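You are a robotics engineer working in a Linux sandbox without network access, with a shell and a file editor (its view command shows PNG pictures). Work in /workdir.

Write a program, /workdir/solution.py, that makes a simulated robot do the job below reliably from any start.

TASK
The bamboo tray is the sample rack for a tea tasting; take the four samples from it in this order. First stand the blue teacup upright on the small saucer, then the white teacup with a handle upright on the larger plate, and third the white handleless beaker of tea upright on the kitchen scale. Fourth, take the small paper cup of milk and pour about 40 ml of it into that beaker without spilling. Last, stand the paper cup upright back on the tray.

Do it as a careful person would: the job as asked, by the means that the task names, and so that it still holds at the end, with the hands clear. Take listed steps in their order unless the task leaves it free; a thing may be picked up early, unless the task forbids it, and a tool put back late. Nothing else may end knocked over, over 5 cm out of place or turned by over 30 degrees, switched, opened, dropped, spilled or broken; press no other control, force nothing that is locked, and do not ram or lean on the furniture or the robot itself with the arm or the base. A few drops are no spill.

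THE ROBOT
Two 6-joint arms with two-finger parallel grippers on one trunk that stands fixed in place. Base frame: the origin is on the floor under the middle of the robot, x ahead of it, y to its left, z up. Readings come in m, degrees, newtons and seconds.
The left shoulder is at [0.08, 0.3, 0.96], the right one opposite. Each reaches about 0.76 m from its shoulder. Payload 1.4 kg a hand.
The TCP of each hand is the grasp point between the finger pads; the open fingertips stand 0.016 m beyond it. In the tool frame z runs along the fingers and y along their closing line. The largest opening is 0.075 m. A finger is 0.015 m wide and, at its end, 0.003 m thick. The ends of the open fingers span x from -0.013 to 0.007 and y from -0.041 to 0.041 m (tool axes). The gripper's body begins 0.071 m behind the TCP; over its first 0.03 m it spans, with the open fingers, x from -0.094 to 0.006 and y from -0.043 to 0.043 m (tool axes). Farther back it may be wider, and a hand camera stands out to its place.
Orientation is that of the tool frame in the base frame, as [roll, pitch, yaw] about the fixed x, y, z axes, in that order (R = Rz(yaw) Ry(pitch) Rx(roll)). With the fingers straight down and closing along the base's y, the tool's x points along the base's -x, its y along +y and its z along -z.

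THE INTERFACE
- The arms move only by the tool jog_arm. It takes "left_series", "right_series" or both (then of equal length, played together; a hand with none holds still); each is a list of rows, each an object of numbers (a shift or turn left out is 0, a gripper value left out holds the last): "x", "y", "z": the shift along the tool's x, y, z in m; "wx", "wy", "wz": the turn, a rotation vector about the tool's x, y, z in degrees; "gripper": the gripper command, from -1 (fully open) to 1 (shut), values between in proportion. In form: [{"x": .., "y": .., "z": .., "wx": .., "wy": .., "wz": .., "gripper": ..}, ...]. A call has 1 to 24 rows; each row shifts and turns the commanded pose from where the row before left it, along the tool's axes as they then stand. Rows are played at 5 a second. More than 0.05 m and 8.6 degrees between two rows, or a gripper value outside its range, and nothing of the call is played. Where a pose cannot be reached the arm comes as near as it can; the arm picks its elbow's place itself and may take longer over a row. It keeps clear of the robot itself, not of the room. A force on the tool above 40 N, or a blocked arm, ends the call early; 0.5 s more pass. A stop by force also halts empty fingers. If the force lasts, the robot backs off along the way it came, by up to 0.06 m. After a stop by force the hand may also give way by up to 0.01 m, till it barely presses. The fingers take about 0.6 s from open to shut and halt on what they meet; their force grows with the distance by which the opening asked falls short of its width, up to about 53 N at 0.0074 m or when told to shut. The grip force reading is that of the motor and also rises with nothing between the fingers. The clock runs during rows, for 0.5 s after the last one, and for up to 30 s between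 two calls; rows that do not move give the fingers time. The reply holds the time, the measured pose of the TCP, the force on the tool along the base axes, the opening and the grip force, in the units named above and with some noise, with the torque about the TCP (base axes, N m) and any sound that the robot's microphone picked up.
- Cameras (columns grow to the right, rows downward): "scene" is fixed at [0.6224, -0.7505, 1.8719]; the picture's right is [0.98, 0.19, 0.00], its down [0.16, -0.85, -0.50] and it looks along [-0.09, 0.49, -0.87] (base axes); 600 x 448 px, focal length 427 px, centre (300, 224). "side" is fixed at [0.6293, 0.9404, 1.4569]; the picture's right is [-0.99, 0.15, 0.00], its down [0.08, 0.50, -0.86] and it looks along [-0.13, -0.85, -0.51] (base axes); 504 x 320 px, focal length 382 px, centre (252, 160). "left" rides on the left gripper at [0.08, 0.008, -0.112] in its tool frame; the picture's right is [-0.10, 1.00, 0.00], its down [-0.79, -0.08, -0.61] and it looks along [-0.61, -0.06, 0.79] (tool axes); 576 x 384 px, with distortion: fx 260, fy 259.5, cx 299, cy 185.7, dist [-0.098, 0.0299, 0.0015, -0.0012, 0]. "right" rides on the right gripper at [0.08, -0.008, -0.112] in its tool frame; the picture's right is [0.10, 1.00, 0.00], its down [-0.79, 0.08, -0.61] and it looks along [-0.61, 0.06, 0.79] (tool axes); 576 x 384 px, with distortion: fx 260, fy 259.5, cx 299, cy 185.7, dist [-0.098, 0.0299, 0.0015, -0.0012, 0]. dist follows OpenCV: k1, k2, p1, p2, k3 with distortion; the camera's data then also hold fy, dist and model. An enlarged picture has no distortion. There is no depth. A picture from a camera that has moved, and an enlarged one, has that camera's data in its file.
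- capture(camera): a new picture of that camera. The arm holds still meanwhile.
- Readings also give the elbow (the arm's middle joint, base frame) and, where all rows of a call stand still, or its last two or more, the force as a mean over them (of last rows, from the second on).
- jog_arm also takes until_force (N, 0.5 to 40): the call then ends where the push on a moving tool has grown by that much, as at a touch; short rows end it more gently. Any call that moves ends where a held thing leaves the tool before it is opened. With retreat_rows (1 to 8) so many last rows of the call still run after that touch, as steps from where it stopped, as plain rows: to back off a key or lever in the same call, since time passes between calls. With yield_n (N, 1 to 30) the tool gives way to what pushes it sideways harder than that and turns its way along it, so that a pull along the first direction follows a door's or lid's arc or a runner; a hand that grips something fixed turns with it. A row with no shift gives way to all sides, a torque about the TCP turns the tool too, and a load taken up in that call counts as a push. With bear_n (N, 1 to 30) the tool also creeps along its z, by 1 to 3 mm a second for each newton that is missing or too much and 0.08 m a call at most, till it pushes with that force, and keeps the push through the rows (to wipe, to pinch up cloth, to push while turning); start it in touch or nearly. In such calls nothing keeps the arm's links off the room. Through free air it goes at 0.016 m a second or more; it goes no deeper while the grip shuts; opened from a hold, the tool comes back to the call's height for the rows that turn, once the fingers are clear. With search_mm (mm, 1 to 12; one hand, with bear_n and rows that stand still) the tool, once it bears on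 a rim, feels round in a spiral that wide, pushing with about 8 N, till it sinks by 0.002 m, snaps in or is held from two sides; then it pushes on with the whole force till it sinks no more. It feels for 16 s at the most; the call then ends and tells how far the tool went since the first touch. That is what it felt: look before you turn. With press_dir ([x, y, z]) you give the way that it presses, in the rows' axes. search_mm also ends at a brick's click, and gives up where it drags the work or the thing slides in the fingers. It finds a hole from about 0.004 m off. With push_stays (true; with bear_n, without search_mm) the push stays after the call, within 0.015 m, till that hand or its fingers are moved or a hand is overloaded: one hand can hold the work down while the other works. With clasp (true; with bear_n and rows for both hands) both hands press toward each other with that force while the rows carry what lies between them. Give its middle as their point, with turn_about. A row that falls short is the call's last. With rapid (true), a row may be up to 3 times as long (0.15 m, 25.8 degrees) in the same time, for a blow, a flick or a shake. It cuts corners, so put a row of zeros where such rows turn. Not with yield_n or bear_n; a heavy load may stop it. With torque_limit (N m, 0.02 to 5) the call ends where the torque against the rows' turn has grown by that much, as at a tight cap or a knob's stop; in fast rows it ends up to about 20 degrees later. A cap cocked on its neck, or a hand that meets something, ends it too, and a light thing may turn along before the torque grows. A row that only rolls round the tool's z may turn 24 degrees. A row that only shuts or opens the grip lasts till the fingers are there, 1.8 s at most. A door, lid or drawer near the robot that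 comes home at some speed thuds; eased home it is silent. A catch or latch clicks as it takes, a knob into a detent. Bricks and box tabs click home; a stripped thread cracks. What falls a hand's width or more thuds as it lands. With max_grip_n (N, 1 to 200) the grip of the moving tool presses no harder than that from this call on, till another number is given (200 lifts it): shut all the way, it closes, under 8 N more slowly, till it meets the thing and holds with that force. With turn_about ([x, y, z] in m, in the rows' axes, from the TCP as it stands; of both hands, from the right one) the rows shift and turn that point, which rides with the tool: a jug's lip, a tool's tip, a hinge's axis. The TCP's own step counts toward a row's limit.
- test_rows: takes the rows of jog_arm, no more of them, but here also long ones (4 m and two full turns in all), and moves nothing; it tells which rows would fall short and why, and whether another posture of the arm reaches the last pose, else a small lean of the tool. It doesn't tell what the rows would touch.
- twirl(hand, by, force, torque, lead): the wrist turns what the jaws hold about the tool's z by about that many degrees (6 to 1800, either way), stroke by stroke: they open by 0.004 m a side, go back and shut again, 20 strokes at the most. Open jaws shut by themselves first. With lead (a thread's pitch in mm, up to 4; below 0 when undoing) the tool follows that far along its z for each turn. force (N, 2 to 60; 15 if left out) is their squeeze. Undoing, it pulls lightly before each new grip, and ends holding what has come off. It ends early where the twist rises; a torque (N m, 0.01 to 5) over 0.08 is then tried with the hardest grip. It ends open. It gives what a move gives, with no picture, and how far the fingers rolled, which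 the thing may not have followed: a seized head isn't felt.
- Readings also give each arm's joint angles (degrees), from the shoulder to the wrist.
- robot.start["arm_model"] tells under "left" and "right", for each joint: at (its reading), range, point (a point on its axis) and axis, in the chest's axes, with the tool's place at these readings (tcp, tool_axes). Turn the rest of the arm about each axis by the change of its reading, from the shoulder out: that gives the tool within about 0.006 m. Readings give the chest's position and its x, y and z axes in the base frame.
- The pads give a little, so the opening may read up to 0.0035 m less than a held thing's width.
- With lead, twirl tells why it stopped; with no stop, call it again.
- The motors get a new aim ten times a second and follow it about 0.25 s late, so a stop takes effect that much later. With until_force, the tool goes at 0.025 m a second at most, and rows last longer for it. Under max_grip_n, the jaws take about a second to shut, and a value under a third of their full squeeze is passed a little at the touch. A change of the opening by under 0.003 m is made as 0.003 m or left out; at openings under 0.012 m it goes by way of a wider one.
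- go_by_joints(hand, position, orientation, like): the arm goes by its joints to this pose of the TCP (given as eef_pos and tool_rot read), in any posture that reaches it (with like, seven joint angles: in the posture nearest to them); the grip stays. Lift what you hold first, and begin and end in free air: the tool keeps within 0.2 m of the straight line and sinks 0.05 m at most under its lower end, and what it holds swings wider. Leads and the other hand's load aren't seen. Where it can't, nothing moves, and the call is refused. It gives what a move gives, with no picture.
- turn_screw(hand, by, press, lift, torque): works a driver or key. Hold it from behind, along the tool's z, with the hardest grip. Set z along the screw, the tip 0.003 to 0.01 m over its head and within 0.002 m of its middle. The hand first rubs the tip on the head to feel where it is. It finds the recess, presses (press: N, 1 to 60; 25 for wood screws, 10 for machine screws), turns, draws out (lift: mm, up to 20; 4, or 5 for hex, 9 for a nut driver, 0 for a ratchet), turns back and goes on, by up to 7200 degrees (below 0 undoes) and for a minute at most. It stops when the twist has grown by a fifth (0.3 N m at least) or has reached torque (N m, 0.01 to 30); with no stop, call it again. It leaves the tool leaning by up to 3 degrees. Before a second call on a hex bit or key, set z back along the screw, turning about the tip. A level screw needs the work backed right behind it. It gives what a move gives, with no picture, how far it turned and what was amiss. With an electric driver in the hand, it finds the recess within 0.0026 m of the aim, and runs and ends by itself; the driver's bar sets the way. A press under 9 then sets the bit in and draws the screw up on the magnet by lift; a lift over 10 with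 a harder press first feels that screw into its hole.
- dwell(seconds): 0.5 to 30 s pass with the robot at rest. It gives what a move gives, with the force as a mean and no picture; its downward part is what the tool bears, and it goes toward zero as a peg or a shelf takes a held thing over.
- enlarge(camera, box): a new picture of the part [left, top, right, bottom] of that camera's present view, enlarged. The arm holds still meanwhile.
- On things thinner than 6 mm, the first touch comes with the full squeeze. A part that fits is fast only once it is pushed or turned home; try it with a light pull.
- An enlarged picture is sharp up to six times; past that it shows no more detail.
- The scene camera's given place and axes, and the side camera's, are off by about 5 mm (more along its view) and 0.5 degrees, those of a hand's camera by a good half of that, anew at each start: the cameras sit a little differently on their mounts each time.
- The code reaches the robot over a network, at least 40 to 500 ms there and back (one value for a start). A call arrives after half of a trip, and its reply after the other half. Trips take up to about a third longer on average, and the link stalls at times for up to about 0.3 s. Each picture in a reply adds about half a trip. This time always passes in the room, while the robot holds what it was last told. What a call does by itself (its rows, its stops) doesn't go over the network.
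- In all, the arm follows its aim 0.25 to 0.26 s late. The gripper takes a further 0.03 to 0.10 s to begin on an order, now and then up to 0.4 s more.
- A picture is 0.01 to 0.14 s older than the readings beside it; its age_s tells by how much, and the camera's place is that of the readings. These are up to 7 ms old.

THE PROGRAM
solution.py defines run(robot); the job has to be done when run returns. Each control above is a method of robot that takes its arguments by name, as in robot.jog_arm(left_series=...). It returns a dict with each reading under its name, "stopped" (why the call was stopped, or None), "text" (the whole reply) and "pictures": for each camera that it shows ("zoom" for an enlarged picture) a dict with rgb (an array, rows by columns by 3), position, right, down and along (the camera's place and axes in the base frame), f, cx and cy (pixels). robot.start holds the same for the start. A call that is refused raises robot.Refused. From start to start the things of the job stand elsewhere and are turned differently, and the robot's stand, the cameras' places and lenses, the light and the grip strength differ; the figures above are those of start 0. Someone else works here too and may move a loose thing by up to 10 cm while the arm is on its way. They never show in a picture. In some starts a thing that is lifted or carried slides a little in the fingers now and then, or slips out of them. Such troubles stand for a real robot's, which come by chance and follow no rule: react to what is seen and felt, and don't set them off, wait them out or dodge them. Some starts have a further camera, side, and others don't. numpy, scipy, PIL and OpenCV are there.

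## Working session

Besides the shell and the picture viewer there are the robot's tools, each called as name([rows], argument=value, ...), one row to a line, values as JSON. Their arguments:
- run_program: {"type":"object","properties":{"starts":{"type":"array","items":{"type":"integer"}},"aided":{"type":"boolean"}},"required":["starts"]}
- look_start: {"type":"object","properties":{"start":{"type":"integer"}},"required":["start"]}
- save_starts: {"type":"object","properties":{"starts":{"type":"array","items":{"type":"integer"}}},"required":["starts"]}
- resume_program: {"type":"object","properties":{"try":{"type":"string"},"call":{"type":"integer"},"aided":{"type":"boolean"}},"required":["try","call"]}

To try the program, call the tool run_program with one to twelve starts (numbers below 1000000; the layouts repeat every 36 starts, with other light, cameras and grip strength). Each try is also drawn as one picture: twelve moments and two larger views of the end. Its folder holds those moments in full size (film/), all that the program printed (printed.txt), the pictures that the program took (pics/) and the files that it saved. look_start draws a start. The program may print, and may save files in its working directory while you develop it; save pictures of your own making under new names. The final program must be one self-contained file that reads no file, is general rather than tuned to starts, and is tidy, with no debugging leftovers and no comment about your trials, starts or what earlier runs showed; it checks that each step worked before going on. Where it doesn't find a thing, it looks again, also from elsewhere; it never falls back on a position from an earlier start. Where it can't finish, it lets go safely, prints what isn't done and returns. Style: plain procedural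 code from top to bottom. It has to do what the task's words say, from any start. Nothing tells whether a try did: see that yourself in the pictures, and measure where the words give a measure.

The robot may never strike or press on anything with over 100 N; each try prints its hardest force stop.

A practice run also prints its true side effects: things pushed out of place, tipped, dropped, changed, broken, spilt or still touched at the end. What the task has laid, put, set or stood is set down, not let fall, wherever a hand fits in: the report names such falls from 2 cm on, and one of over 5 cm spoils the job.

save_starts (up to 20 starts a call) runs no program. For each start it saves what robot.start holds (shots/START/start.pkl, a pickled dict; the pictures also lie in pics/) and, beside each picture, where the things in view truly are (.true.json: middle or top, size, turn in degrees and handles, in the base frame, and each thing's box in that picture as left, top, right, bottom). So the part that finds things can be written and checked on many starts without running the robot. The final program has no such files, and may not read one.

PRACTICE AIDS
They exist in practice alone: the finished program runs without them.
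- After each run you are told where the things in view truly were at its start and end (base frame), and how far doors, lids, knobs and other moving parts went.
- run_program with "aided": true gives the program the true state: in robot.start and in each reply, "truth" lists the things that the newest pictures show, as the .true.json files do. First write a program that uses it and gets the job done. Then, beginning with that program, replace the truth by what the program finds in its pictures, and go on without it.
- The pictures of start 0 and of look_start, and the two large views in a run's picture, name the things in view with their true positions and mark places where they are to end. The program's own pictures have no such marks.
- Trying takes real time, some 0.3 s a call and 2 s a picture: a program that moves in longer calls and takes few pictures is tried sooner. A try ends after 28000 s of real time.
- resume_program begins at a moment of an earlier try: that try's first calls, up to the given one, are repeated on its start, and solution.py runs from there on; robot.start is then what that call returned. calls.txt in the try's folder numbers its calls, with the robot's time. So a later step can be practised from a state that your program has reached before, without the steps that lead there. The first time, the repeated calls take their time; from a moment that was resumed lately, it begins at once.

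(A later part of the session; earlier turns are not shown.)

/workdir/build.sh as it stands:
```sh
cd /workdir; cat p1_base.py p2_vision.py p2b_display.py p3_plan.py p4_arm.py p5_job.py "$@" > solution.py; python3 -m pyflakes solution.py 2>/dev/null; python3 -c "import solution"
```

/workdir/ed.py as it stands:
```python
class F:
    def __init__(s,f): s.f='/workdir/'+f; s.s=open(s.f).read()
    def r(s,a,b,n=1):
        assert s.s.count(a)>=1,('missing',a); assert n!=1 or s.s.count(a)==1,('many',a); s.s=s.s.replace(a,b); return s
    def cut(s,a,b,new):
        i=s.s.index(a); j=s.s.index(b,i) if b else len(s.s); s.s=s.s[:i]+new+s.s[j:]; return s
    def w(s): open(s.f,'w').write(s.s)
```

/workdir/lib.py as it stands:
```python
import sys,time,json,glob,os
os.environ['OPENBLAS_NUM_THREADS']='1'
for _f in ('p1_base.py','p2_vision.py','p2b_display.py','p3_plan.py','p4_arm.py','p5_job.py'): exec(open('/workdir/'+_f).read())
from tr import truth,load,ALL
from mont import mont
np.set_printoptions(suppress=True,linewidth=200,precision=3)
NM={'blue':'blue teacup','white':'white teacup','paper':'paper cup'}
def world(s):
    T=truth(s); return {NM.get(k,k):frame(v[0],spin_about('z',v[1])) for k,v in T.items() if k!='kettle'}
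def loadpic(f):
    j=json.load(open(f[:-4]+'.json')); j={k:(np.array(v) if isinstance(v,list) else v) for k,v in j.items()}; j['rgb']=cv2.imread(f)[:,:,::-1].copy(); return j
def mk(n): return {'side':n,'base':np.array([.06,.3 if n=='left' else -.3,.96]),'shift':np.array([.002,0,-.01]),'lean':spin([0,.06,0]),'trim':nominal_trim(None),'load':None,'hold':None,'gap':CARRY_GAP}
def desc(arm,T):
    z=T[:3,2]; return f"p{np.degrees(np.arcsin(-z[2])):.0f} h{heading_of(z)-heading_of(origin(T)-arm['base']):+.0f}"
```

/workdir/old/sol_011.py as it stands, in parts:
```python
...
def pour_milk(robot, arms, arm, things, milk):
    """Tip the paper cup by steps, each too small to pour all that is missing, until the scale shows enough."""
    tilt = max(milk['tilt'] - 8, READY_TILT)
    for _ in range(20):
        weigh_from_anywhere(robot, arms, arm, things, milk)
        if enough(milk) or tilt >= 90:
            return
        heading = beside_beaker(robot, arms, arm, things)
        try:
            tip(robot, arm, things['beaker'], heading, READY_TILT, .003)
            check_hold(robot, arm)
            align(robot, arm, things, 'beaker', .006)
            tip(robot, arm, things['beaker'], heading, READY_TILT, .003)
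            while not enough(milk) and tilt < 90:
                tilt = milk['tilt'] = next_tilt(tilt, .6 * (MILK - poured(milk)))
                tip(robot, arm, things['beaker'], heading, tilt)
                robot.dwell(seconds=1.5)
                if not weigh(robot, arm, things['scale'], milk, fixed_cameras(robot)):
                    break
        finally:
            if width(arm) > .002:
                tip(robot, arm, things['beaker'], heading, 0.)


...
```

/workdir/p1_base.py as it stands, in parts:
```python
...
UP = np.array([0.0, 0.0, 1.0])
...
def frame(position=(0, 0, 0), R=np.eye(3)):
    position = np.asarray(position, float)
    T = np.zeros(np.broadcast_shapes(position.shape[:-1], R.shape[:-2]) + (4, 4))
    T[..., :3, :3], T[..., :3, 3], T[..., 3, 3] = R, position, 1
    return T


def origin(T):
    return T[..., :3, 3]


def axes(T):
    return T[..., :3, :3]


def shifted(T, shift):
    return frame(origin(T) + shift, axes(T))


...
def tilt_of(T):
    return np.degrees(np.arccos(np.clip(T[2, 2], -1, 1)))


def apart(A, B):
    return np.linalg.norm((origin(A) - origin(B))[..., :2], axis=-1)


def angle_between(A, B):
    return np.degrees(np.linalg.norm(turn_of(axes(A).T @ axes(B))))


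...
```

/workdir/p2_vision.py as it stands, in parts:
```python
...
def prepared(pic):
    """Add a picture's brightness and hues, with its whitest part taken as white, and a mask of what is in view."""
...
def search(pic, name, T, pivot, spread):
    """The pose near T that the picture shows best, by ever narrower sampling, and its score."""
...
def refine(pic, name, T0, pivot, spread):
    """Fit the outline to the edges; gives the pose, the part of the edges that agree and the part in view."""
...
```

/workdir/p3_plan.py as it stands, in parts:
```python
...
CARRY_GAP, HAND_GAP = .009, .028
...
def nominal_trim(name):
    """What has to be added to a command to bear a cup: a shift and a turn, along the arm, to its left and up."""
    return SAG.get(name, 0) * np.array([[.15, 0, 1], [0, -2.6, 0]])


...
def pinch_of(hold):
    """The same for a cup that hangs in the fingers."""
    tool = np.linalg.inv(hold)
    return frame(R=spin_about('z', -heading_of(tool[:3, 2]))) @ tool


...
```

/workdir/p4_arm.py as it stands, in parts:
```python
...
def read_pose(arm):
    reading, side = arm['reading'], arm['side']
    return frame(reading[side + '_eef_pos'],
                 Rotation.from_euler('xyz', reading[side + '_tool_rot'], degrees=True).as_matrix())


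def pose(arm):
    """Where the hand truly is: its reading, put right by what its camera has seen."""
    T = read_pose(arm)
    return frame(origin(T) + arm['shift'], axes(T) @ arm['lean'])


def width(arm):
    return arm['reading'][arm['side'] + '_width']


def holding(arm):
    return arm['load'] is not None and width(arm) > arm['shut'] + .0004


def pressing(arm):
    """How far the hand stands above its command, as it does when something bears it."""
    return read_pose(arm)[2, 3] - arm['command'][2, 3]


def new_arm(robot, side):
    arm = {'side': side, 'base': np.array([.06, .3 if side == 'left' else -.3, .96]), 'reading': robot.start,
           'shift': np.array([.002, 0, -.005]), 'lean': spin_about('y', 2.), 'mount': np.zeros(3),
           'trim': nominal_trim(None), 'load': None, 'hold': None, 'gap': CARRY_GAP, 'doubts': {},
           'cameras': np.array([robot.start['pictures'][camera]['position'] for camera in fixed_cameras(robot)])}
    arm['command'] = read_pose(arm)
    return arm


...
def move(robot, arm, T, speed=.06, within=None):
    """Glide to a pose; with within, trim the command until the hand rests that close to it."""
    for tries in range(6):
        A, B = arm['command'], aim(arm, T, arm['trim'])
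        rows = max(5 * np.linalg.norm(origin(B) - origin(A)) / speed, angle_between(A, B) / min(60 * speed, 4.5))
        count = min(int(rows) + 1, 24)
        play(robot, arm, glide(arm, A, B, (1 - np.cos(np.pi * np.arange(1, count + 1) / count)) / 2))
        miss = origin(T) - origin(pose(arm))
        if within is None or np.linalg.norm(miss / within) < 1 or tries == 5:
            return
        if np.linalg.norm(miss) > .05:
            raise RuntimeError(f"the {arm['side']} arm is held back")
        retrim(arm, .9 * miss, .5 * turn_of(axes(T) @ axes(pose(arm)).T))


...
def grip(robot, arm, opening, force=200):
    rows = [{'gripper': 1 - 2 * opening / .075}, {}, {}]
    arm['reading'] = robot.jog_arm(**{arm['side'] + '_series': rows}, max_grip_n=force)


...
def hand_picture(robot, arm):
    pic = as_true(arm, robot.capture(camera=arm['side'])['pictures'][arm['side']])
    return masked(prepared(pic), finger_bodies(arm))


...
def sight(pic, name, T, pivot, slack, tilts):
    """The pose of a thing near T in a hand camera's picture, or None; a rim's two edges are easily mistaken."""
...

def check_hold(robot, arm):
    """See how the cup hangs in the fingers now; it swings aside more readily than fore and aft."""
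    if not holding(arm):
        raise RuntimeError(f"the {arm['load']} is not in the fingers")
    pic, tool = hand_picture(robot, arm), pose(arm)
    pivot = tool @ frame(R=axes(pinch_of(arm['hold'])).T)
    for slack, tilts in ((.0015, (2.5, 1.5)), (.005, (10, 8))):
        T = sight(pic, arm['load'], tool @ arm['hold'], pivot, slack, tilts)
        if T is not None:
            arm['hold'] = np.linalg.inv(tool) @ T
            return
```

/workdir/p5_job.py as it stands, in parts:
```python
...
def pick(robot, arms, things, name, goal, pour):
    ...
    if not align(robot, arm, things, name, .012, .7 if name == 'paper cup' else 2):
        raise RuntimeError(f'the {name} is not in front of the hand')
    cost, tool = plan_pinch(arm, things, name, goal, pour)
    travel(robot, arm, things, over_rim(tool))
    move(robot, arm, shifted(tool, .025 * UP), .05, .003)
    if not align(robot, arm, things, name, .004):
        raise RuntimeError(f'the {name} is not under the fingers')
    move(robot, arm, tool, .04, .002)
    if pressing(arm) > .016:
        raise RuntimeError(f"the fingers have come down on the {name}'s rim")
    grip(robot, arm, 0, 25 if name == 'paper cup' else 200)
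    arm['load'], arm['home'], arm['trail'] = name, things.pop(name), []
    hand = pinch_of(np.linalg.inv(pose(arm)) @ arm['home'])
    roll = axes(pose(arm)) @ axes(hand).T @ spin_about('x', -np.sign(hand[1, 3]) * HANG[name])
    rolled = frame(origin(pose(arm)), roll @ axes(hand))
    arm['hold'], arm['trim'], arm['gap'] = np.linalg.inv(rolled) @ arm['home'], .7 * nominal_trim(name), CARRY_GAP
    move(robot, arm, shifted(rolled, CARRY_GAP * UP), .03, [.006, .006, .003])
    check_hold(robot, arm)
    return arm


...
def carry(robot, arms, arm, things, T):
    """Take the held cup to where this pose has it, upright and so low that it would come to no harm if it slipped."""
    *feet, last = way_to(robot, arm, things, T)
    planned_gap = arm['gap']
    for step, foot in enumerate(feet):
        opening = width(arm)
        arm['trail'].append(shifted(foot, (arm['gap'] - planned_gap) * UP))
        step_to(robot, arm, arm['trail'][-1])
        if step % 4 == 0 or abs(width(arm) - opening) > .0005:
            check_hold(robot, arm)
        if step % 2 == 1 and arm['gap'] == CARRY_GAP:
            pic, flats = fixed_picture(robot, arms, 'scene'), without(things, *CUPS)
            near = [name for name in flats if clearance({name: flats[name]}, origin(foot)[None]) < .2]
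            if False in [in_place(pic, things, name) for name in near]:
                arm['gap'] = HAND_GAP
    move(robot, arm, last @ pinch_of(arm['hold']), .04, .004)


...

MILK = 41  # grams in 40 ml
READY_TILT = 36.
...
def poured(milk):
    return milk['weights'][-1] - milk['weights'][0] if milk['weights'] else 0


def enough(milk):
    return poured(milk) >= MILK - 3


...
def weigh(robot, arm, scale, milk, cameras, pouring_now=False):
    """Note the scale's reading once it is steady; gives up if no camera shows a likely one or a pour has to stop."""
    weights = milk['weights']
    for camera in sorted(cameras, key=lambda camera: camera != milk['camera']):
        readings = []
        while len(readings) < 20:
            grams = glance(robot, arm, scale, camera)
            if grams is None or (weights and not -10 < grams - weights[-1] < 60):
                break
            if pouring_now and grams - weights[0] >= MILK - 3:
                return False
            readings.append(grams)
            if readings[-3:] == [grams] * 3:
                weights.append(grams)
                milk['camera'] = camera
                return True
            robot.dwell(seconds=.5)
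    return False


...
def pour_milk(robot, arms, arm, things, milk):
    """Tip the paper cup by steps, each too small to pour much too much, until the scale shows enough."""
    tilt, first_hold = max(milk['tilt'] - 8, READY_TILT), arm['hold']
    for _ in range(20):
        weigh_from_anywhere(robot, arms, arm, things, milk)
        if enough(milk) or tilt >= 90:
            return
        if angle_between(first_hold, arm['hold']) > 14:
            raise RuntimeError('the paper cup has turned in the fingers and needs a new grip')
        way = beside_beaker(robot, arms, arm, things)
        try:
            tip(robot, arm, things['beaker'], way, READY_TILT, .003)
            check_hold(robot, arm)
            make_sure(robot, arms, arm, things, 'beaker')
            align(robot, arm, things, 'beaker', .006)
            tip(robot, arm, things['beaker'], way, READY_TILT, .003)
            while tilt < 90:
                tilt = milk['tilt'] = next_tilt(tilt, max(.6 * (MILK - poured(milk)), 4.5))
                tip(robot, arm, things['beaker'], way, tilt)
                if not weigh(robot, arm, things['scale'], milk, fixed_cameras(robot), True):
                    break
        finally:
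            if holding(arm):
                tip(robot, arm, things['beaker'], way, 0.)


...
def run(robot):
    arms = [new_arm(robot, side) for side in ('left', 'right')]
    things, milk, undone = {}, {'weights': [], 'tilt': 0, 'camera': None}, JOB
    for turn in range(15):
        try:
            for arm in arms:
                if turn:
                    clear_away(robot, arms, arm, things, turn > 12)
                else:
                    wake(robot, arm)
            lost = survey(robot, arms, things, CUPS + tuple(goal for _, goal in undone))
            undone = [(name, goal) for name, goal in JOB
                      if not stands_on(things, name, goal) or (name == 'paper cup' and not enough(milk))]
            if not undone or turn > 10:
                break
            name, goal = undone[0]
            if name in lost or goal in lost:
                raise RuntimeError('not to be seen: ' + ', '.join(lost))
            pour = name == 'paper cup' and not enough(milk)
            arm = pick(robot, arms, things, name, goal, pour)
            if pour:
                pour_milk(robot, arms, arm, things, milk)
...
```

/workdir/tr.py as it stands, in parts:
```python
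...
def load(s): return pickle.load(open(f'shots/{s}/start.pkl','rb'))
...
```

```bash
cd /workdir && python3 - <<'E'
import glob,re,numpy as np
out={}
for f in sorted(glob.glob('runs/0[12][0-9]_*/log.txt')):
    if int(f[5:8])<14: continue
    name=None; z0=None; first=True
    for l in open(f):
        m=re.search(r'PICK (.*)',l)
        if m: name=m[1]; z0=None
        m=re.search(r' shut \w room \S+ p\[\s*(-?\d+)\s+(-?\d+)\s+(-?\d+)\]',l)
        if m: z0=int(m[3])-916; first=True
        m=re.search(r' hold \w room \S+ p\[\s*(-?\d+)\s+(-?\d+)\s+(-?\d+)\].*cup\[\s*(-?\d+)\s+(-?\d+)\s+(-?\d+)\] tilt (\S+)',l)
        if m and z0 and float(m[7])<10:
            out.setdefault((name,first),[]).append((int(m[3])-int(m[6])-z0,f[5:17])); first=False
for k,v in sorted(out.items()):
    a=np.array([x[0] for x in v]); print(k,len(a),np.percentile(a,[0,5,50,95,100]),sorted(set((x[1]) for x in v if x[0]>7)))
E
python3 - <<'E'
exec(open('/workdir/lib.py').read())
import pickle
for n in (34,36,38,41,43):
    pic,name,T,a,r,tr=pickle.load(open(f'runs/022_start190/sight{n:03d}.pkl','rb'))
    pic=dict(prepared(pic),clear=pic['clear'])
    for drop,slack,tilts in ((0,.0015,(2.5,1.5)),(0,.005,(10,8)),(.006,.005,(10,8)),(.012,.005,(10,8)),(.018,.005,(10,8))):
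        t0=time.time(); F=sight(pic,name,shifted(T,-drop*UP),a[0],slack,tilts)
        print(n,drop,slack,None if F is None else (np.round(1e3*(origin(F)-origin(T))),round(tilt_of(F),1),np.round(1e3*(origin(F)-tr[0])),tr[1],round(refine(pic,name,F,a[0],np.array([1e-3]*6))[1],2)),round(time.time()-t0,1))
E
```

```text
('beaker', False) 220 [-4. -2.  0.  5. 29.] ['022_start190', '022_start195']
('beaker', True) 34 [-2.  -1.   0.   2.7  9. ] ['022_start195']
('blue teacup', False) 167 [-8. -7. -5. -1.  3.] []
('blue teacup', True) 33 [-8.  -7.4 -5.  -3.  -3. ] []
('paper cup', False) 1205 [-7. -4.  0.  4. 21.] ['021_start108', '021_start109']
('paper cup', True) 54 [-5.  -3.  -0.5  3.   4. ] []
('white teacup', False) 196 [-10.    -6.25  -3.     2.     7.  ] []
('white teacup', True) 32 [-7. -6. -3.  0.  2.] []
34 0 0.0015 None 0.5
34 0 0.005 None 0.5
34 0.006 0.005 (array([ -0.,   3., -20.]), np.float64(2.3), array([ 5., 14., -1.]), 1, np.float64(0.82)) 0.5
34 0.012 0.005 (array([  4.,  -4., -21.]), np.float64(2.8), array([ 9.,  7., -2.]), 1, np.float64(0.88)) 0.6
34 0.018 0.005 (array([  4.,  -4., -21.]), np.float64(2.6), array([ 9.,  6., -2.]), 1, np.float64(0.84)) 0.6
36 0 0.0015 None 0.5
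36 0 0.005 None 0.5
36 0.006 0.005 (array([  3.,  -4., -21.]), np.float64(3.6), array([ 7.,  7., -1.]), 2, np.float64(0.88)) 0.5
36 0.012 0.005 (array([  3.,  -5., -21.]), np.float64(3.5), array([ 7.,  6., -1.]), 2, np.float64(0.83)) 0.7
36 0.018 0.005 (array([  3.,  -4., -21.]), np.float64(3.4), array([ 7.,  7., -1.]), 2, np.float64(0.88)) 0.7
38 0 0.0015 None 0.5
38 0 0.005 (array([ 6., -4., -4.]), np.float64(4.9), array([-1., 19., 17.]), 16, np.float64(0.7)) 0.6
38 0.006 0.005 (array([ 19., -21., -10.]), np.float64(13.2), array([12.,  2., 11.]), 16, np.float64(0.82)) 0.6
38 0.012 0.005 (array([ 19., -21., -10.]), np.float64(13.3), array([12.,  2., 11.]), 16, np.float64(0.83)) 0.6
38 0.018 0.005 (array([ 19., -21., -10.]), np.float64(13.4), array([12.,  2., 11.]), 16, np.float64(0.82)) 0.6
41 0 0.0015 None 0.6
41 0 0.005 (array([ 24.,  -0., -15.]), np.float64(13.2), array([20., 10., 15.]), 13, np.float64(0.69)) 0.6
41 0.006 0.005 (array([ 22.,  -0., -16.]), np.float64(11.7), array([18., 10., 13.]), 13, np.float64(0.76)) 0.6
41 0.012 0.005 (array([ 23.,   0., -15.]), np.float64(12.9), array([19., 11., 15.]), 13, np.float64(0.74)) 0.8
41 0.018 0.005 (array([ 24.,  -1., -17.]), np.float64(12.8), array([20., 10., 13.]), 13, np.float64(0.79)) 0.6
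43 0 0.0015 (array([-2.,  1., -2.]), np.float64(1.6), array([ 8.,  8., -0.]), 1, np.float64(0.87)) 0.6
43 0 0.005 (array([-2.,  1., -2.]), np.float64(1.6), array([ 8.,  8., -0.]), 1, np.float64(0.89)) 0.6
43 0.006 0.005 (array([-2.,  1., -2.]), np.float64(1.6), array([ 8.,  8., -0.]), 1, np.float64(0.89)) 0.6
43 0.012 0.005 (array([-2.,  1., -2.]), np.float64(1.6), array([ 8.,  8., -0.]), 1, np.float64(0.89)) 0.6
43 0.018 0.005 (array([-2.,  1., -2.]), np.float64(1.6), array([ 8.,  8., -0.]), 1, np.float64(0.87)) 0.6
```

```bash
cd /workdir && python3 - <<'E'
from ed import F
F('p4_arm.py').r('''def new_arm(robot, side):''','''def hindered(arm):
    """Whether something bears the hand or holds it back more than its own softness accounts for."""
    return pressing(arm) > .016 or apart(read_pose(arm), arm['command']) > .022


def slid(arm):
    """Whether the cup has slid or turned in the fingers so far that it needs a new grip."""
    sunk = pinch_of(arm['hold'])[2, 3] - pinch_of(arm['first_hold'])[2, 3]
    return sunk > .008 or angle_between(arm['first_hold'], arm['hold']) > 14


def new_arm(robot, side):''')\
.r("if within is None or np.linalg.norm(miss / within) < 1 or tries == 5:","if within is None or np.linalg.norm(miss / within) < 1 or tries == 5 or hindered(arm):")\
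.cut("def check_hold(",None,'''def check_hold(robot, arm):
    """See how the cup hangs in the fingers now, first as before, then slid down; if neither shows, carry it higher."""
    if not holding(arm):
        raise RuntimeError(f"the {arm['load']} is not in the fingers")
    pic, tool = hand_picture(robot, arm), pose(arm)
    pivot = tool @ frame(R=axes(pinch_of(arm['hold'])).T)
    for sunk, slack, tilts in ((0, .0015, (2.5, 1.5)), (.01, .005, (10, 8))):
        T = sight(pic, arm['load'], tool @ arm['hold'] @ frame(-sunk * UP), pivot, slack, tilts)
        if T is not None:
            arm['hold'] = np.linalg.inv(tool) @ T
            return
    arm['gap'] = HAND_GAP
''').w()
F('p5_job.py').r("""    if pressing(arm) > .016:
""","""    if hindered(arm):
""").r("""    arm['hold'], arm['trim'], arm['gap'] = np.linalg.inv(rolled) @ arm['home'], .7 * nominal_trim(name), CARRY_GAP
    move(robot, arm, shifted(rolled, CARRY_GAP * UP), .03, [.006, .006, .003])
    check_hold(robot, arm)
""","""    arm['hold'] = arm['first_hold'] = np.linalg.inv(rolled) @ arm['home']
    arm['trim'], arm['gap'] = .7 * nominal_trim(name), CARRY_GAP
    move(robot, arm, shifted(rolled, CARRY_GAP * UP), .03, [.006, .006, .003])
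    check_hold(robot, arm)
    if slid(arm):
        raise RuntimeError(f'the {name} has slid in the fingers')
""").r("""        if step % 4 == 0 or abs(width(arm) - opening) > .0005:
""","""        if hindered(arm):
            arm['gap'] = HAND_GAP
        if step % 4 == 0 or hindered(arm) or abs(width(arm) - opening) > .0005:
""").r("tilt, first_hold = max(milk['tilt'] - 8, READY_TILT), arm['hold']","tilt = max(milk['tilt'] - 8, READY_TILT)")\
.r("""        if angle_between(first_hold, arm['hold']) > 14:
            raise RuntimeError('the paper cup has turned in the fingers and needs a new grip')""","""        if slid(arm):
            raise RuntimeError('the paper cup has slid in the fingers')""")\
.r("MILK = 41  # grams in 40 ml","MILK, ENOUGH = 41, 37  # grams: in 40 ml, and at which a further step would overshoot by more than is missing")\
.r("return poured(milk) >= MILK - 3","return poured(milk) >= ENOUGH").r("grams - weights[0] >= MILK - 3","grams - weights[0] >= ENOUGH")\
.r("for turn in range(15):","for turn in range(19):").r("things, turn > 12)","things, turn > 16)").r("turn > 10:","turn > 14:").w()
E
grep -n "def step_to" -B1 -A3 p5_job.py; grep -h "   step" runs/02[12]_*/log.txt | wc -l; grep -h " hold " runs/01[4-9]_*/log.txt runs/022_*/log.txt | python3 -c "
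import sys,re,numpy as np
a=np.array([[int(x) for x in re.search(r'lag\[\s*(-?\d+)\s+(-?\d+)\s+(-?\d+)',l).groups()] for l in sys.stdin]); print(len(a),np.percentile(np.hypot(a[:,0],a[:,1]),[50,95,99,99.5,100]),np.percentile(a[:,2],[0,50,95,99,99.5,100]))"
```

```text
39-
40:def step_to(robot, arm, foot):
41-    move(robot, arm, foot @ pinch_of(arm['hold']), .035, [.01, .01, .003])
42-
43-
2726
1012 [ 6.08276253 10.44030651 12.16552506 12.64911064 33.61547263] [-45.   -13.    -1.     1.89   2.    60.  ]
```

```bash
cd /workdir
sh build.sh dbg.py; awk 'length>120{print FILENAME":"FNR": "length": "$0}' p[1-5]*.py; python3 sim.py 0 7 | cut -c1-150
```

```text
0  r45 r39 l36 l38 tw0 side-1 hid0 room 20 gap 21 cgap 19 x 439 z 939 calls 197 4s [] white teacup move<carry | beaker tray 0
7  r45 r32 l44 l40 tw0 side-1 hid0 room 5 gap 16 cgap 20 x 442 z 952 calls 184 5s [] white teacup move<step_to | white teacup tray 19
```

run_program(starts=[190,195,192,182,183,184,185,187,189,196], aided=true)

```text
start 190: the program ran to its end; ended at 620 s after 444 calls; force stops 0; side effects: none; picture: runs/023_start190/film.png
truly, at the start (base frame, m): teacup middle [0.5, -0.022, 0.947], turned -90.0 degrees; saucer middle [0.492, -0.264, 0.918], turned -180.0 degrees; teacup middle [0.65, -0.022, 0.947], turned -90.0 degrees; side plate middle [0.73, -0.382, 0.92], turned -5.0 degrees; china beaker middle [0.65, 0.16, 0.955], turned 90.0 degrees; kitchen scale middle [0.494, 0.449, 0.919], turned -42.0 degrees; small paper cup middle [0.5, 0.16, 0.965], turned 90.0 degrees; bamboo tray middle [0.58, 0.07, 0.918], turned 90.0 degrees; kitchen scale tare button middle [0.478, 0.348, 0.929], slid to -0.0 (shut 0.0, open 0.002); left crockery cupboard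 door middle [0.427, 0.354, 0.51], turned to 0.0 degrees (shut 0.0, open 108.0); right crockery cupboard door middle [0.427, -0.094, 0.51], turned to 0.0 degrees (shut 0.0, open 108.0)
truly, at the end (base frame, m): teacup middle [0.491, -0.275, 0.945], turned -100.0 degrees; saucer middle [0.492, -0.264, 0.918], turned -180.0 degrees; teacup middle [0.722, -0.391, 0.947], turned -117.0 degrees; side plate middle [0.73, -0.382, 0.92], turned -5.0 degrees; china beaker middle [0.502, 0.475, 0.967], turned 146.0 degrees; kitchen scale middle [0.494, 0.449, 0.919], turned -42.0 degrees; small paper cup middle [0.5, 0.16, 0.965], turned 90.0 degrees; bamboo tray middle [0.58, 0.07, 0.918], turned 90.0 degrees; kitchen scale tare button middle [0.478, 0.348, 0.929], slid to -0.0 (shut 0.0, open 0.002)
truly, parts that move: kitchen scale tare button slides from 0 (shut) to 2 (open) mm: -0 at the start, -0 to -0 on the way, -0 at the end; left crockery cupboard door turns from 0 (shut) to 108 (open) degrees: 0 at the start, 0 to 0 on the way, 0 at the end; right crockery cupboard door turns from 0 (shut) to 108 (open) degrees: 0 at the start, 0 to 0 on the way, 0 at the end; kettle switch turns from 0 (shut) to 14 (open) degrees: 0 at the start, 0 to 0 on the way, 0 at the end; kettle lid turns from 0 (shut) to 82 (open) degrees: -0 at the start, -0 to -0 on the way, -0 at the end
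rejected beaker 39
[212]   !! jog_arm stopped in row 3 (left hand): the held thing left the tool; the comman None
Interrupted: the left arm stopped short: stopped in row 3 (left hand): the held thing left the tool; the commanded pose is now the measured one.
rejected beaker 43
Interrupted: the beaker may have been moved.
rejected beaker 47
Interrupted: the beaker is not in front of the hand.
[285]   in_place ov56 tray False q0.68 s0.47 [15 -1  1]
rejected paper cup 63
Interrupted: the paper cup is not in front of the hand.
rejected paper cup 65
Interrupted: the paper cup is not in front of the hand.
rejected paper cup 67
Interrupted: the paper cup is not in front of the hand.
rejected paper cup 69
Interrupted: the paper cup is not in front of the hand.
rejected paper cup 71
Interrupted: the paper cup is not in front of the hand.
rejected paper cup 73
Interrupted: the paper cup is not in front of the hand.
rejected paper cup 75
Interrupted: the paper cup is not in front of the hand.
rejected paper cup 77
Interrupted: the paper cup is not in front of the hand.
rejected paper cup 79
Interrupted: the paper cup is not in front of the hand.
The scale gained 0 g of milk.
Not done: the paper cup is not in its place on the tray.
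Not done: the beaker has less than 40 ml of milk.
[444] END real 849 blue [1 2 4] t0 white[-2  3  6] t0 beake[ 8 26 18] t0 paper[-80  90   6] t0

start 195: the program ran to its end; ended at 568 s after 448 calls; force stops 0; side effects: none; picture: runs/023_start195/film.png
truly, at the start (base frame, m): teacup middle [0.5, -0.022, 0.947], turned -90.0 degrees; saucer middle [0.428, -0.303, 0.918], turned 175.0 degrees; teacup middle [0.65, -0.022, 0.947], turned -90.0 degrees; side plate middle [0.709, -0.388, 0.92], turned -136.0 degrees; china beaker middle [0.65, 0.16, 0.955], turned 90.0 degrees; kitchen scale middle [0.573, 0.446, 0.919], turned 84.0 degrees; small paper cup middle [0.5, 0.16, 0.965], turned 90.0 degrees; bamboo tray middle [0.58, 0.07, 0.918], turned 90.0 degrees; left crockery cupboard door middle [0.427, 0.354, 0.51], turned to 0.0 degrees (shut 0.0, open 108.0); kitchen scale tare button middle [0.664, 0.492, 0.929], slid to -0.0 (shut 0.0, open 0.002); right crockery cupboard door middle [0.427, -0.094, 0.51], turned to 0.0 degrees (shut 0.0, open 108.0)
truly, at the end (base frame, m): teacup middle [0.426, -0.315, 0.945], turned -108.0 degrees; saucer middle [0.428, -0.303, 0.918], turned 175.0 degrees; teacup middle [0.693, -0.398, 0.947], turned -119.0 degrees; side plate middle [0.709, -0.388, 0.92], turned -136.0 degrees; china beaker middle [0.551, 0.447, 0.967], turned 122.0 degrees; kitchen scale middle [0.573, 0.446, 0.919], turned 84.0 degrees; small paper cup middle [0.565, 0.085, 0.965], turned 79.0 degrees; bamboo tray middle [0.58, 0.07, 0.918], turned 90.0 degrees; kitchen scale tare button middle [0.664, 0.492, 0.929], slid to -0.0 (shut 0.0, open 0.002); kettle switch middle [0.601, -0.717, 0.948], turned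 to 0.0 degrees (shut 0.0, open 14.0)
truly, parts that move: left crockery cupboard door turns from 0 (shut) to 108 (open) degrees: 0 at the start, 0 to 0 on the way, 0 at the end; kitchen scale tare button slides from 0 (shut) to 2 (open) mm: -0 at the start, -0 to -0 on the way, -0 at the end; right crockery cupboard door turns from 0 (shut) to 108 (open) degrees: 0 at the start, 0 to 0 on the way, 0 at the end; kettle lid turns from 0 (shut) to 82 (open) degrees: -0 at the start, -0 to -0 on the way, -0 at the end; kettle switch turns from 0 (shut) to 14 (open) degrees: 0 at the start, 0 to 0 on the way, 0 at the end
The scale gained 37 g of milk.
[448] END real 1076 blue [2 0 4] t0 white[-10   1   6] t0 beake[-22   1  18] t0 paper[-15  15   6] t0

start 192: the program ran to its end; ended at 565 s after 442 calls; force stops 0; side effects: none; picture: runs/023_start192/film.png
truly, at the start (base frame, m): teacup middle [0.45, -0.072, 0.947], turned -90.0 degrees; saucer middle [0.474, -0.26, 0.918], turned 83.0 degrees; teacup middle [0.6, -0.072, 0.947], turned -90.0 degrees; side plate middle [0.74, -0.382, 0.92], turned 173.0 degrees; china beaker middle [0.6, 0.11, 0.955], turned 90.0 degrees; kitchen scale middle [0.447, 0.41, 0.919], turned -167.0 degrees; small paper cup middle [0.45, 0.11, 0.965], turned 90.0 degrees; bamboo tray middle [0.53, 0.02, 0.918], turned 90.0 degrees; kitchen scale tare button middle [0.374, 0.482, 0.929], slid to -0.0 (shut 0.0, open 0.002); kettle switch middle [0.551, -0.767, 0.948], turned to 0.0 degrees (shut 0.0, open 14.0)
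truly, at the end (base frame, m): teacup middle [0.472, -0.274, 0.945], turned -102.0 degrees; saucer middle [0.474, -0.26, 0.918], turned 82.0 degrees; teacup middle [0.725, -0.405, 0.947], turned -102.0 degrees; side plate middle [0.74, -0.382, 0.92], turned 173.0 degrees; china beaker middle [0.456, 0.391, 0.967], turned 123.0 degrees; kitchen scale middle [0.447, 0.41, 0.919], turned -167.0 degrees; small paper cup middle [0.515, 0.016, 0.965], turned 76.0 degrees; bamboo tray middle [0.53, 0.02, 0.918], turned 90.0 degrees; kitchen scale tare button middle [0.374, 0.482, 0.929], slid to -0.0 (shut 0.0, open 0.002); kettle switch middle [0.551, -0.767, 0.948], turned to 0.0 degrees (shut 0.0, open 14.0); kettle lid middle [0.649, -0.715, 1.125], turned to -0.0 degrees (shut 0.0, open 82.0)
truly, parts that move: kitchen scale tare button slides from 0 (shut) to 2 (open) mm: -0 at the start, -0 to -0 on the way, -0 at the end; kettle switch turns from 0 (shut) to 14 (open) degrees: 0 at the start, 0 to 0 on the way, 0 at the end; kettle lid turns from 0 (shut) to 82 (open) degrees: -0 at the start, -0 to -0 on the way, -0 at the end
The scale gained 43 g of milk.
[442] END real 1032 blue [ 1 -1  4] t0 white[-12 -10   6] t0 beake[  9 -19  18] t0 paper[-15  -4   6] t0

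start 182: the program ran to its end; ended at 537 s after 344 calls; force stops 0; side effects: tea beaker tipped; spilled 69 ml or g; something was spilt; picture: runs/023_start182/film.png
truly, at the start (base frame, m): teacup middle [0.5, -0.022, 0.947], turned -90.0 degrees; saucer middle [0.467, -0.297, 0.918], turned -38.0 degrees; teacup middle [0.65, -0.022, 0.947], turned -90.0 degrees; side plate middle [0.738, -0.316, 0.92], turned -82.0 degrees; china beaker middle [0.65, 0.16, 0.955], turned 90.0 degrees; kitchen scale middle [0.593, 0.423, 0.919], turned -46.0 degrees; small paper cup middle [0.5, 0.16, 0.965], turned 90.0 degrees; bamboo tray middle [0.58, 0.07, 0.918], turned 90.0 degrees; kitchen scale tare button middle [0.569, 0.324, 0.929], slid to -0.0 (shut 0.0, open 0.002); left crockery cupboard door middle [0.427, 0.354, 0.51], turned to 0.0 degrees (shut 0.0, open 108.0); right crockery cupboard door middle [0.427, -0.094, 0.51], turned to 0.0 degrees (shut 0.0, open 108.0)
truly, at the end (base frame, m): teacup middle [0.464, -0.307, 0.945], turned -111.0 degrees; saucer middle [0.467, -0.297, 0.918], turned -38.0 degrees; teacup middle [0.725, -0.324, 0.947], turned -105.0 degrees; side plate middle [0.738, -0.316, 0.92], turned -82.0 degrees; china beaker middle [0.581, 0.217, 0.964], turned 78.0 degrees; kitchen scale middle [0.593, 0.423, 0.919], turned -46.0 degrees; small paper cup middle [0.5, 0.16, 0.965], turned 90.0 degrees; bamboo tray middle [0.58, 0.07, 0.918], turned 90.0 degrees; kitchen scale tare button middle [0.569, 0.324, 0.929], slid to -0.0 (shut 0.0, open 0.002)
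truly, parts that move: kitchen scale tare button slides from 0 (shut) to 2 (open) mm: -0 at the start, -0 to -0 on the way, -0 at the end; left crockery cupboard door turns from 0 (shut) to 108 (open) degrees: 0 at the start, 0 to 0 on the way, 0 at the end; right crockery cupboard door turns from 0 (shut) to 108 (open) degrees: 0 at the start, 0 to 0 on the way, 0 at the end; kettle switch turns from 0 (shut) to 14 (open) degrees: 0 at the start, 0 to 0 on the way, 0 at the end; kettle lid turns from 0 (shut) to 82 (open) degrees: -0 at the start, -0 to -0 on the way, -0 at the end
rejected scale 41
Interrupted: the scale may have been moved.
[231] PUT BACK
Interrupted: the left arm stopped short: out of reach.
[258] PUT BACK
Interrupted: the left arm stopped short: out of reach.
[260] PUT BACK
Interrupted: the left arm stopped short: out of reach.
[263] PUT BACK
Interrupted: the left arm stopped short: out of reach.
[267] PUT BACK
Interrupted: the left arm stopped short: out of reach.
[304] PUT BACK
Interrupted: the beaker's place is out of reach.
[305] PUT BACK
Interrupted: the beaker's place is out of reach.
[306] PUT BACK
Interrupted: the beaker's place is out of reach.
[307] PUT BACK
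Interrupted: the beaker's place is out of reach.
[308] PUT BACK
Interrupted: the beaker's place is out of reach.
[309] PUT BACK
Interrupted: the beaker's place is out of reach.
[310] PUT BACK
Interrupted: the beaker's place is out of reach.
[311] PUT BACK
Interrupted: the beaker's place is out of reach.
[312] PUT BACK
Interrupted: the beaker's place is out of reach.
lost ['beaker'] 60
lost ['beaker'] 61
lost ['beaker'] 62
lost ['beaker'] 63
lost ['beaker'] 64
Interrupted: the right arm has no clear way.
Interrupted: the right arm has no clear way.
The scale gained 0 g of milk.
Not done: the beaker is not in its place on the scale.
Not done: the paper cup is not in its place on the tray.
Not done: the beaker has less than 40 ml of milk.
[344] END real 843 blue [2 2 4] t0 white[-10   5   6] t0 beake[ -12 -206  -14] t81 paper[-80  90   6] t0

start 183: the program ran to its end; ended at 663 s after 442 calls; force stops 0; side effects: none; picture: runs/023_start183/film.png
truly, at the start (base frame, m): teacup middle [0.5, -0.022, 0.947], turned -90.0 degrees; saucer middle [0.442, -0.306, 0.918], turned 143.0 degrees; teacup middle [0.65, -0.022, 0.947], turned -90.0 degrees; side plate middle [0.727, -0.315, 0.92], turned -52.0 degrees; china beaker middle [0.65, 0.16, 0.955], turned 90.0 degrees; kitchen scale middle [0.523, 0.442, 0.919], turned -109.0 degrees; small paper cup middle [0.5, 0.16, 0.965], turned 90.0 degrees; bamboo tray middle [0.58, 0.07, 0.918], turned 90.0 degrees; kitchen scale tare button middle [0.424, 0.417, 0.929], slid to -0.0 (shut 0.0, open 0.002); left crockery cupboard door middle [0.427, 0.354, 0.51], turned to 0.0 degrees (shut 0.0, open 108.0); right crockery cupboard door middle [0.427, -0.094, 0.51], turned to 0.0 degrees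 (shut 0.0, open 108.0)
truly, at the end (base frame, m): teacup middle [0.441, -0.317, 0.945], turned -107.0 degrees; saucer middle [0.442, -0.306, 0.918], turned 143.0 degrees; teacup middle [0.711, -0.315, 0.947], turned -112.0 degrees; side plate middle [0.727, -0.315, 0.92], turned -52.0 degrees; china beaker middle [0.546, 0.435, 0.967], turned 129.0 degrees; kitchen scale middle [0.523, 0.442, 0.919], turned -109.0 degrees; small paper cup middle [0.576, 0.075, 0.965], turned 77.0 degrees; bamboo tray middle [0.58, 0.07, 0.918], turned 90.0 degrees; kitchen scale tare button middle [0.424, 0.417, 0.929], slid to -0.0 (shut 0.0, open 0.002); kettle switch middle [0.601, -0.717, 0.948], turned to 0.0 degrees (shut 0.0, open 14.0)
truly, parts that move: kitchen scale tare button slides from 0 (shut) to 2 (open) mm: -0 at the start, -0 to -0 on the way, -0 at the end; left crockery cupboard door turns from 0 (shut) to 108 (open) degrees: 0 at the start, 0 to 0 on the way, 0 at the end; right crockery cupboard door turns from 0 (shut) to 108 (open) degrees: 0 at the start, 0 to 0 on the way, 0 at the end; kettle switch turns from 0 (shut) to 14 (open) degrees: 0 at the start, 0 to 0 on the way, 0 at the end; kettle lid turns from 0 (shut) to 82 (open) degrees: -0 at the start, -0 to -0 on the way, -0 at the end
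The scale gained 40 g of milk.
[442] END real 1160 blue [3 1 4] t0 white[-11  12   6] t0 beake[23 -7 18] t0 paper[-4  5  6] t0

start 184: the program ran to its end; ended at 631 s after 640 calls; force stops 0; side effects: none; picture: runs/023_start184/film.png
truly, at the start (base frame, m): teacup middle [0.5, -0.072, 0.947], turned -90.0 degrees; saucer middle [0.475, -0.345, 0.918], turned 33.0 degrees; teacup middle [0.65, -0.072, 0.947], turned -90.0 degrees; side plate middle [0.718, -0.403, 0.92], turned -110.0 degrees; china beaker middle [0.65, 0.11, 0.955], turned 90.0 degrees; kitchen scale middle [0.597, 0.435, 0.919], turned 59.0 degrees; small paper cup middle [0.5, 0.11, 0.965], turned 90.0 degrees; bamboo tray middle [0.58, 0.02, 0.918], turned 90.0 degrees; left crockery cupboard door middle [0.427, 0.304, 0.51], turned to 0.0 degrees (shut 0.0, open 108.0); kitchen scale tare button middle [0.699, 0.438, 0.929], slid to -0.0 (shut 0.0, open 0.002); right crockery cupboard door middle [0.427, -0.144, 0.51], turned to 0.0 degrees (shut 0.0, open 108.0)
truly, at the end (base frame, m): teacup middle [0.47, -0.357, 0.945], turned -110.0 degrees; saucer middle [0.475, -0.345, 0.918], turned 33.0 degrees; teacup middle [0.704, -0.405, 0.947], turned -170.0 degrees; side plate middle [0.718, -0.403, 0.92], turned -110.0 degrees; china beaker middle [0.581, 0.459, 0.967], turned 116.0 degrees; kitchen scale middle [0.597, 0.435, 0.919], turned 59.0 degrees; small paper cup middle [0.574, 0.027, 0.965], turned 70.0 degrees; bamboo tray middle [0.58, 0.02, 0.918], turned 90.0 degrees; kitchen scale tare button middle [0.699, 0.438, 0.929], slid to -0.0 (shut 0.0, open 0.002)
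truly, parts that move: left crockery cupboard door turns from 0 (shut) to 108 (open) degrees: 0 at the start, 0 to 0 on the way, 0 at the end; kitchen scale tare button slides from 0 (shut) to 2 (open) mm: -0 at the start, -0 to -0 on the way, -0 at the end; right crockery cupboard door turns from 0 (shut) to 108 (open) degrees: 0 at the start, 0 to 0 on the way, 0 at the end; kettle lid turns from 0 (shut) to 82 (open) degrees: -0 at the start, -0 to -0 on the way, -0 at the end; kettle switch turns from 0 (shut) to 14 (open) degrees: 0 at the start, 0 to 0 on the way, 0 at the end
Interrupted: the right arm stopped short: out of reach.
[170] PUT BACK
The scale gained 39 g of milk.
[640] END real 1305 blue [-1  0  4] t0 white[-1  0  6] t0 beake[-16  24  18] t0 paper[-6  7  6] t0

start 185: the program ran to its end; ended at 620 s after 469 calls; force stops 0; side effects: none; picture: runs/023_start185/film.png
truly, at the start (base frame, m): teacup middle [0.45, -0.072, 0.947], turned -90.0 degrees; saucer middle [0.428, -0.324, 0.918], turned -115.0 degrees; teacup middle [0.6, -0.072, 0.947], turned -90.0 degrees; side plate middle [0.747, -0.352, 0.92], turned -130.0 degrees; china beaker middle [0.6, 0.11, 0.955], turned 90.0 degrees; kitchen scale middle [0.617, 0.43, 0.919], turned 126.0 degrees; small paper cup middle [0.45, 0.11, 0.965], turned 90.0 degrees; bamboo tray middle [0.53, 0.02, 0.918], turned 90.0 degrees; kitchen scale tare button middle [0.654, 0.525, 0.929], slid to -0.0 (shut 0.0, open 0.002); kettle switch middle [0.551, -0.767, 0.948], turned to 0.0 degrees (shut 0.0, open 14.0)
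truly, at the end (base frame, m): teacup middle [0.426, -0.336, 0.945], turned -111.0 degrees; saucer middle [0.428, -0.324, 0.918], turned -115.0 degrees; teacup middle [0.732, -0.363, 0.947], turned -105.0 degrees; side plate middle [0.747, -0.352, 0.92], turned -130.0 degrees; china beaker middle [0.598, 0.41, 0.967], turned 126.0 degrees; kitchen scale middle [0.617, 0.43, 0.919], turned 126.0 degrees; small paper cup middle [0.529, 0.023, 0.965], turned 79.0 degrees; bamboo tray middle [0.53, 0.02, 0.918], turned 90.0 degrees; kitchen scale tare button middle [0.654, 0.525, 0.929], slid to -0.0 (shut 0.0, open 0.002)
truly, parts that move: kitchen scale tare button slides from 0 (shut) to 2 (open) mm: -0 at the start, -0 to -0 on the way, -0 at the end; kettle switch turns from 0 (shut) to 14 (open) degrees: 0 at the start, 0 to 0 on the way, 0 at the end; kettle lid turns from 0 (shut) to 82 (open) degrees: -0 at the start, -0 to -0 on the way, -0 at the end; top supply unit drawer slides from 0 (shut) to 475 (open) mm: 0 at the start, 0 to 0 on the way, 0 at the end
lost ['saucer'] 12
lost ['saucer'] 13
lost ['saucer'] 27
lost ['saucer'] 43
lost ['saucer'] 71
The scale gained 46 g of milk.
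[469] END real 1231 blue [3 0 4] t0 white[-12   2   6] t0 beake[-19 -20  18] t0 paper[-1  3  6] t0

start 187: the program ran to its end; ended at 631 s after 502 calls; force stops 0; side effects: none; picture: runs/023_start187/film.png
truly, at the start (base frame, m): teacup middle [0.45, -0.022, 0.947], turned -90.0 degrees; saucer middle [0.458, -0.288, 0.918], turned 15.0 degrees; teacup middle [0.6, -0.022, 0.947], turned -90.0 degrees; side plate middle [0.77, -0.249, 0.92], turned -97.0 degrees; china beaker middle [0.6, 0.16, 0.955], turned 90.0 degrees; kitchen scale middle [0.617, 0.396, 0.919], turned -68.0 degrees; small paper cup middle [0.45, 0.16, 0.965], turned 90.0 degrees; bamboo tray middle [0.53, 0.07, 0.918], turned 90.0 degrees; kitchen scale tare button middle [0.558, 0.313, 0.929], slid to -0.0 (shut 0.0, open 0.002); kettle switch middle [0.551, -0.717, 0.948], turned to 0.0 degrees (shut 0.0, open 14.0)
truly, at the end (base frame, m): teacup middle [0.454, -0.3, 0.945], turned -110.0 degrees; saucer middle [0.458, -0.288, 0.918], turned 15.0 degrees; teacup middle [0.749, -0.265, 0.947], turned -83.0 degrees; side plate middle [0.77, -0.249, 0.92], turned -97.0 degrees; china beaker middle [0.639, 0.399, 0.967], turned 120.0 degrees; kitchen scale middle [0.617, 0.396, 0.919], turned -68.0 degrees; small paper cup middle [0.53, 0.066, 0.965], turned 81.0 degrees; bamboo tray middle [0.53, 0.07, 0.918], turned 90.0 degrees; kitchen scale tare button middle [0.558, 0.313, 0.929], slid to -0.0 (shut 0.0, open 0.002); kettle switch middle [0.551, -0.717, 0.948], turned to 0.0 degrees (shut 0.0, open 14.0); kettle lid middle [0.649, -0.665, 1.125], turned to -0.0 degrees (shut 0.0, open 82.0)
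truly, parts that move: kitchen scale tare button slides from 0 (shut) to 2 (open) mm: -0 at the start, -0 to -0 on the way, -0 at the end; kettle switch turns from 0 (shut) to 14 (open) degrees: 0 at the start, 0 to 0 on the way, 0 at the end; kettle lid turns from 0 (shut) to 82 (open) degrees: -0 at the start, -0 to -0 on the way, -0 at the end
Interrupted: the white teacup has no clear way.
[125] PUT BACK
The scale gained 40 g of milk.
[502] END real 1229 blue [0 0 4] t0 white[-23  -3   6] t0 beake[22  3 18] t0 paper[ 0 -4  6] t0

start 189: the program ran to its end; ended at 6565 s after 6557 calls; force stops 0; side effects: none; picture: runs/023_start189/film.png
truly, at the start (base frame, m): teacup middle [0.5, 0.028, 0.947], turned -90.0 degrees; saucer middle [0.474, -0.248, 0.918], turned -75.0 degrees; teacup middle [0.65, 0.028, 0.947], turned -90.0 degrees; side plate middle [0.696, -0.232, 0.92], turned -105.0 degrees; china beaker middle [0.65, 0.21, 0.955], turned 90.0 degrees; kitchen scale middle [0.499, 0.449, 0.919], turned 14.0 degrees; small paper cup middle [0.5, 0.21, 0.965], turned 90.0 degrees; bamboo tray middle [0.58, 0.12, 0.918], turned 90.0 degrees; kitchen scale tare button middle [0.574, 0.38, 0.929], slid to -0.0 (shut 0.0, open 0.002); left crockery cupboard door middle [0.427, 0.404, 0.51], turned to 0.0 degrees (shut 0.0, open 108.0); top supply unit drawer middle [0.625, -0.58, 0.779], slid to 0.0 (shut 0.0, open 0.475)
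truly, at the end (base frame, m): teacup middle [0.47, -0.259, 0.945], turned -105.0 degrees; saucer middle [0.474, -0.248, 0.918], turned -75.0 degrees; teacup middle [0.693, -0.237, 0.947], turned -115.0 degrees; side plate middle [0.696, -0.232, 0.92], turned -105.0 degrees; china beaker middle [0.496, 0.468, 0.967], turned 128.0 degrees; kitchen scale middle [0.499, 0.449, 0.919], turned 14.0 degrees; small paper cup middle [0.482, 0.246, 0.965], turned -25.0 degrees; bamboo tray middle [0.58, 0.12, 0.918], turned 90.0 degrees; kitchen scale tare button middle [0.574, 0.38, 0.929], slid to -0.0 (shut 0.0, open 0.002); kettle switch middle [0.601, -0.667, 0.948], turned to 0.0 degrees (shut 0.0, open 14.0)
truly, parts that move: kitchen scale tare button slides from 0 (shut) to 2 (open) mm: -0 at the start, -0 to -0 on the way, -0 at the end; left crockery cupboard door turns from 0 (shut) to 108 (open) degrees: 0 at the start, 0 to 0 on the way, 0 at the end; top supply unit drawer slides from 0 (shut) to 475 (open) mm: 0 at the start, 0 to 0 on the way, 0 at the end; kettle switch turns from 0 (shut) to 14 (open) degrees: 0 at the start, 0 to 0 on the way, 0 at the end; kettle lid turns from 0 (shut) to 82 (open) degrees: -0 at the start, -0 to -0 on the way, -0 at the end
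Interrupted: the left arm stopped short: out of reach.
[751] PUT BACK
lost ['tray'] 98
Interrupted: the paper cup has slid in the fingers.
[1418] PUT BACK
Interrupted: the paper cup has slid in the fingers.
[2016] PUT BACK
Interrupted: the paper cup has slid in the fingers.
[2476] PUT BACK
Interrupted: the paper cup has slid in the fingers.
[3051] PUT BACK
Interrupted: the paper cup has slid in the fingers.
[3622] PUT BACK
Interrupted: the paper cup has slid in the fingers.
[3950] PUT BACK
Interrupted: the paper cup has slid in the fingers.
[4674] PUT BACK
Interrupted: the paper cup has slid in the fingers.
[4973] PUT BACK
Interrupted: the paper cup has slid in the fingers.
[5477] PUT BACK
Interrupted: the paper cup has slid in the fingers.
[6069] PUT BACK
Interrupted: the paper cup has slid in the fingers.
[6507] PUT BACK
The scale gained 33 g of milk.
Not done: the paper cup is not in its place on the tray.
Not done: the beaker has less than 40 ml of milk.
[6557] END real 13572 blue [-1  2  4] t0 white[2 7 6] t0 beake[-3 19 18] t0 paper[-98 126   6] t0

start 196: the program ran to its end; ended at 487 s after 428 calls; force stops 0; side effects: none; picture: runs/023_start196/film.png
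truly, at the start (base frame, m): teacup middle [0.45, -0.022, 0.947], turned -90.0 degrees; saucer middle [0.423, -0.191, 0.918], turned 89.0 degrees; teacup middle [0.6, -0.022, 0.947], turned -90.0 degrees; side plate middle [0.666, -0.356, 0.92], turned 78.0 degrees; china beaker middle [0.6, 0.16, 0.955], turned 90.0 degrees; kitchen scale middle [0.651, 0.403, 0.919], turned -116.0 degrees; small paper cup middle [0.45, 0.16, 0.965], turned 90.0 degrees; bamboo tray middle [0.53, 0.07, 0.918], turned 90.0 degrees; kitchen scale tare button middle [0.55, 0.392, 0.929], slid to -0.0 (shut 0.0, open 0.002); kettle switch middle [0.551, -0.717, 0.948], turned to 0.0 degrees (shut 0.0, open 14.0)
truly, at the end (base frame, m): teacup middle [0.424, -0.202, 0.945], turned -99.0 degrees; saucer middle [0.423, -0.191, 0.918], turned 89.0 degrees; teacup middle [0.661, -0.366, 0.947], turned -123.0 degrees; side plate middle [0.666, -0.356, 0.92], turned 78.0 degrees; china beaker middle [0.661, 0.395, 0.967], turned 125.0 degrees; kitchen scale middle [0.651, 0.403, 0.919], turned -116.0 degrees; small paper cup middle [0.534, 0.065, 0.965], turned 83.0 degrees; bamboo tray middle [0.53, 0.07, 0.918], turned 90.0 degrees; kitchen scale tare button middle [0.55, 0.392, 0.929], slid to -0.0 (shut 0.0, open 0.002); kettle switch middle [0.551, -0.717, 0.948], turned to 0.0 degrees (shut 0.0, open 14.0); kettle lid middle [0.649, -0.665, 1.125], turned to -0.0 degrees (shut 0.0, open 82.0)
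truly, parts that move: kitchen scale tare button slides from 0 (shut) to 2 (open) mm: -0 at the start, -0 to -0 on the way, -0 at the end; kettle switch turns from 0 (shut) to 14 (open) degrees: 0 at the start, 0 to 0 on the way, 0 at the end; kettle lid turns from 0 (shut) to 82 (open) degrees: -0 at the start, -0 to -0 on the way, -0 at the end
The scale gained 44 g of milk.
[428] END real 851 blue [3 2 4] t0 white[2 1 6] t0 beake[10 -8 18] t0 paper[ 4 -5  6] t0
```

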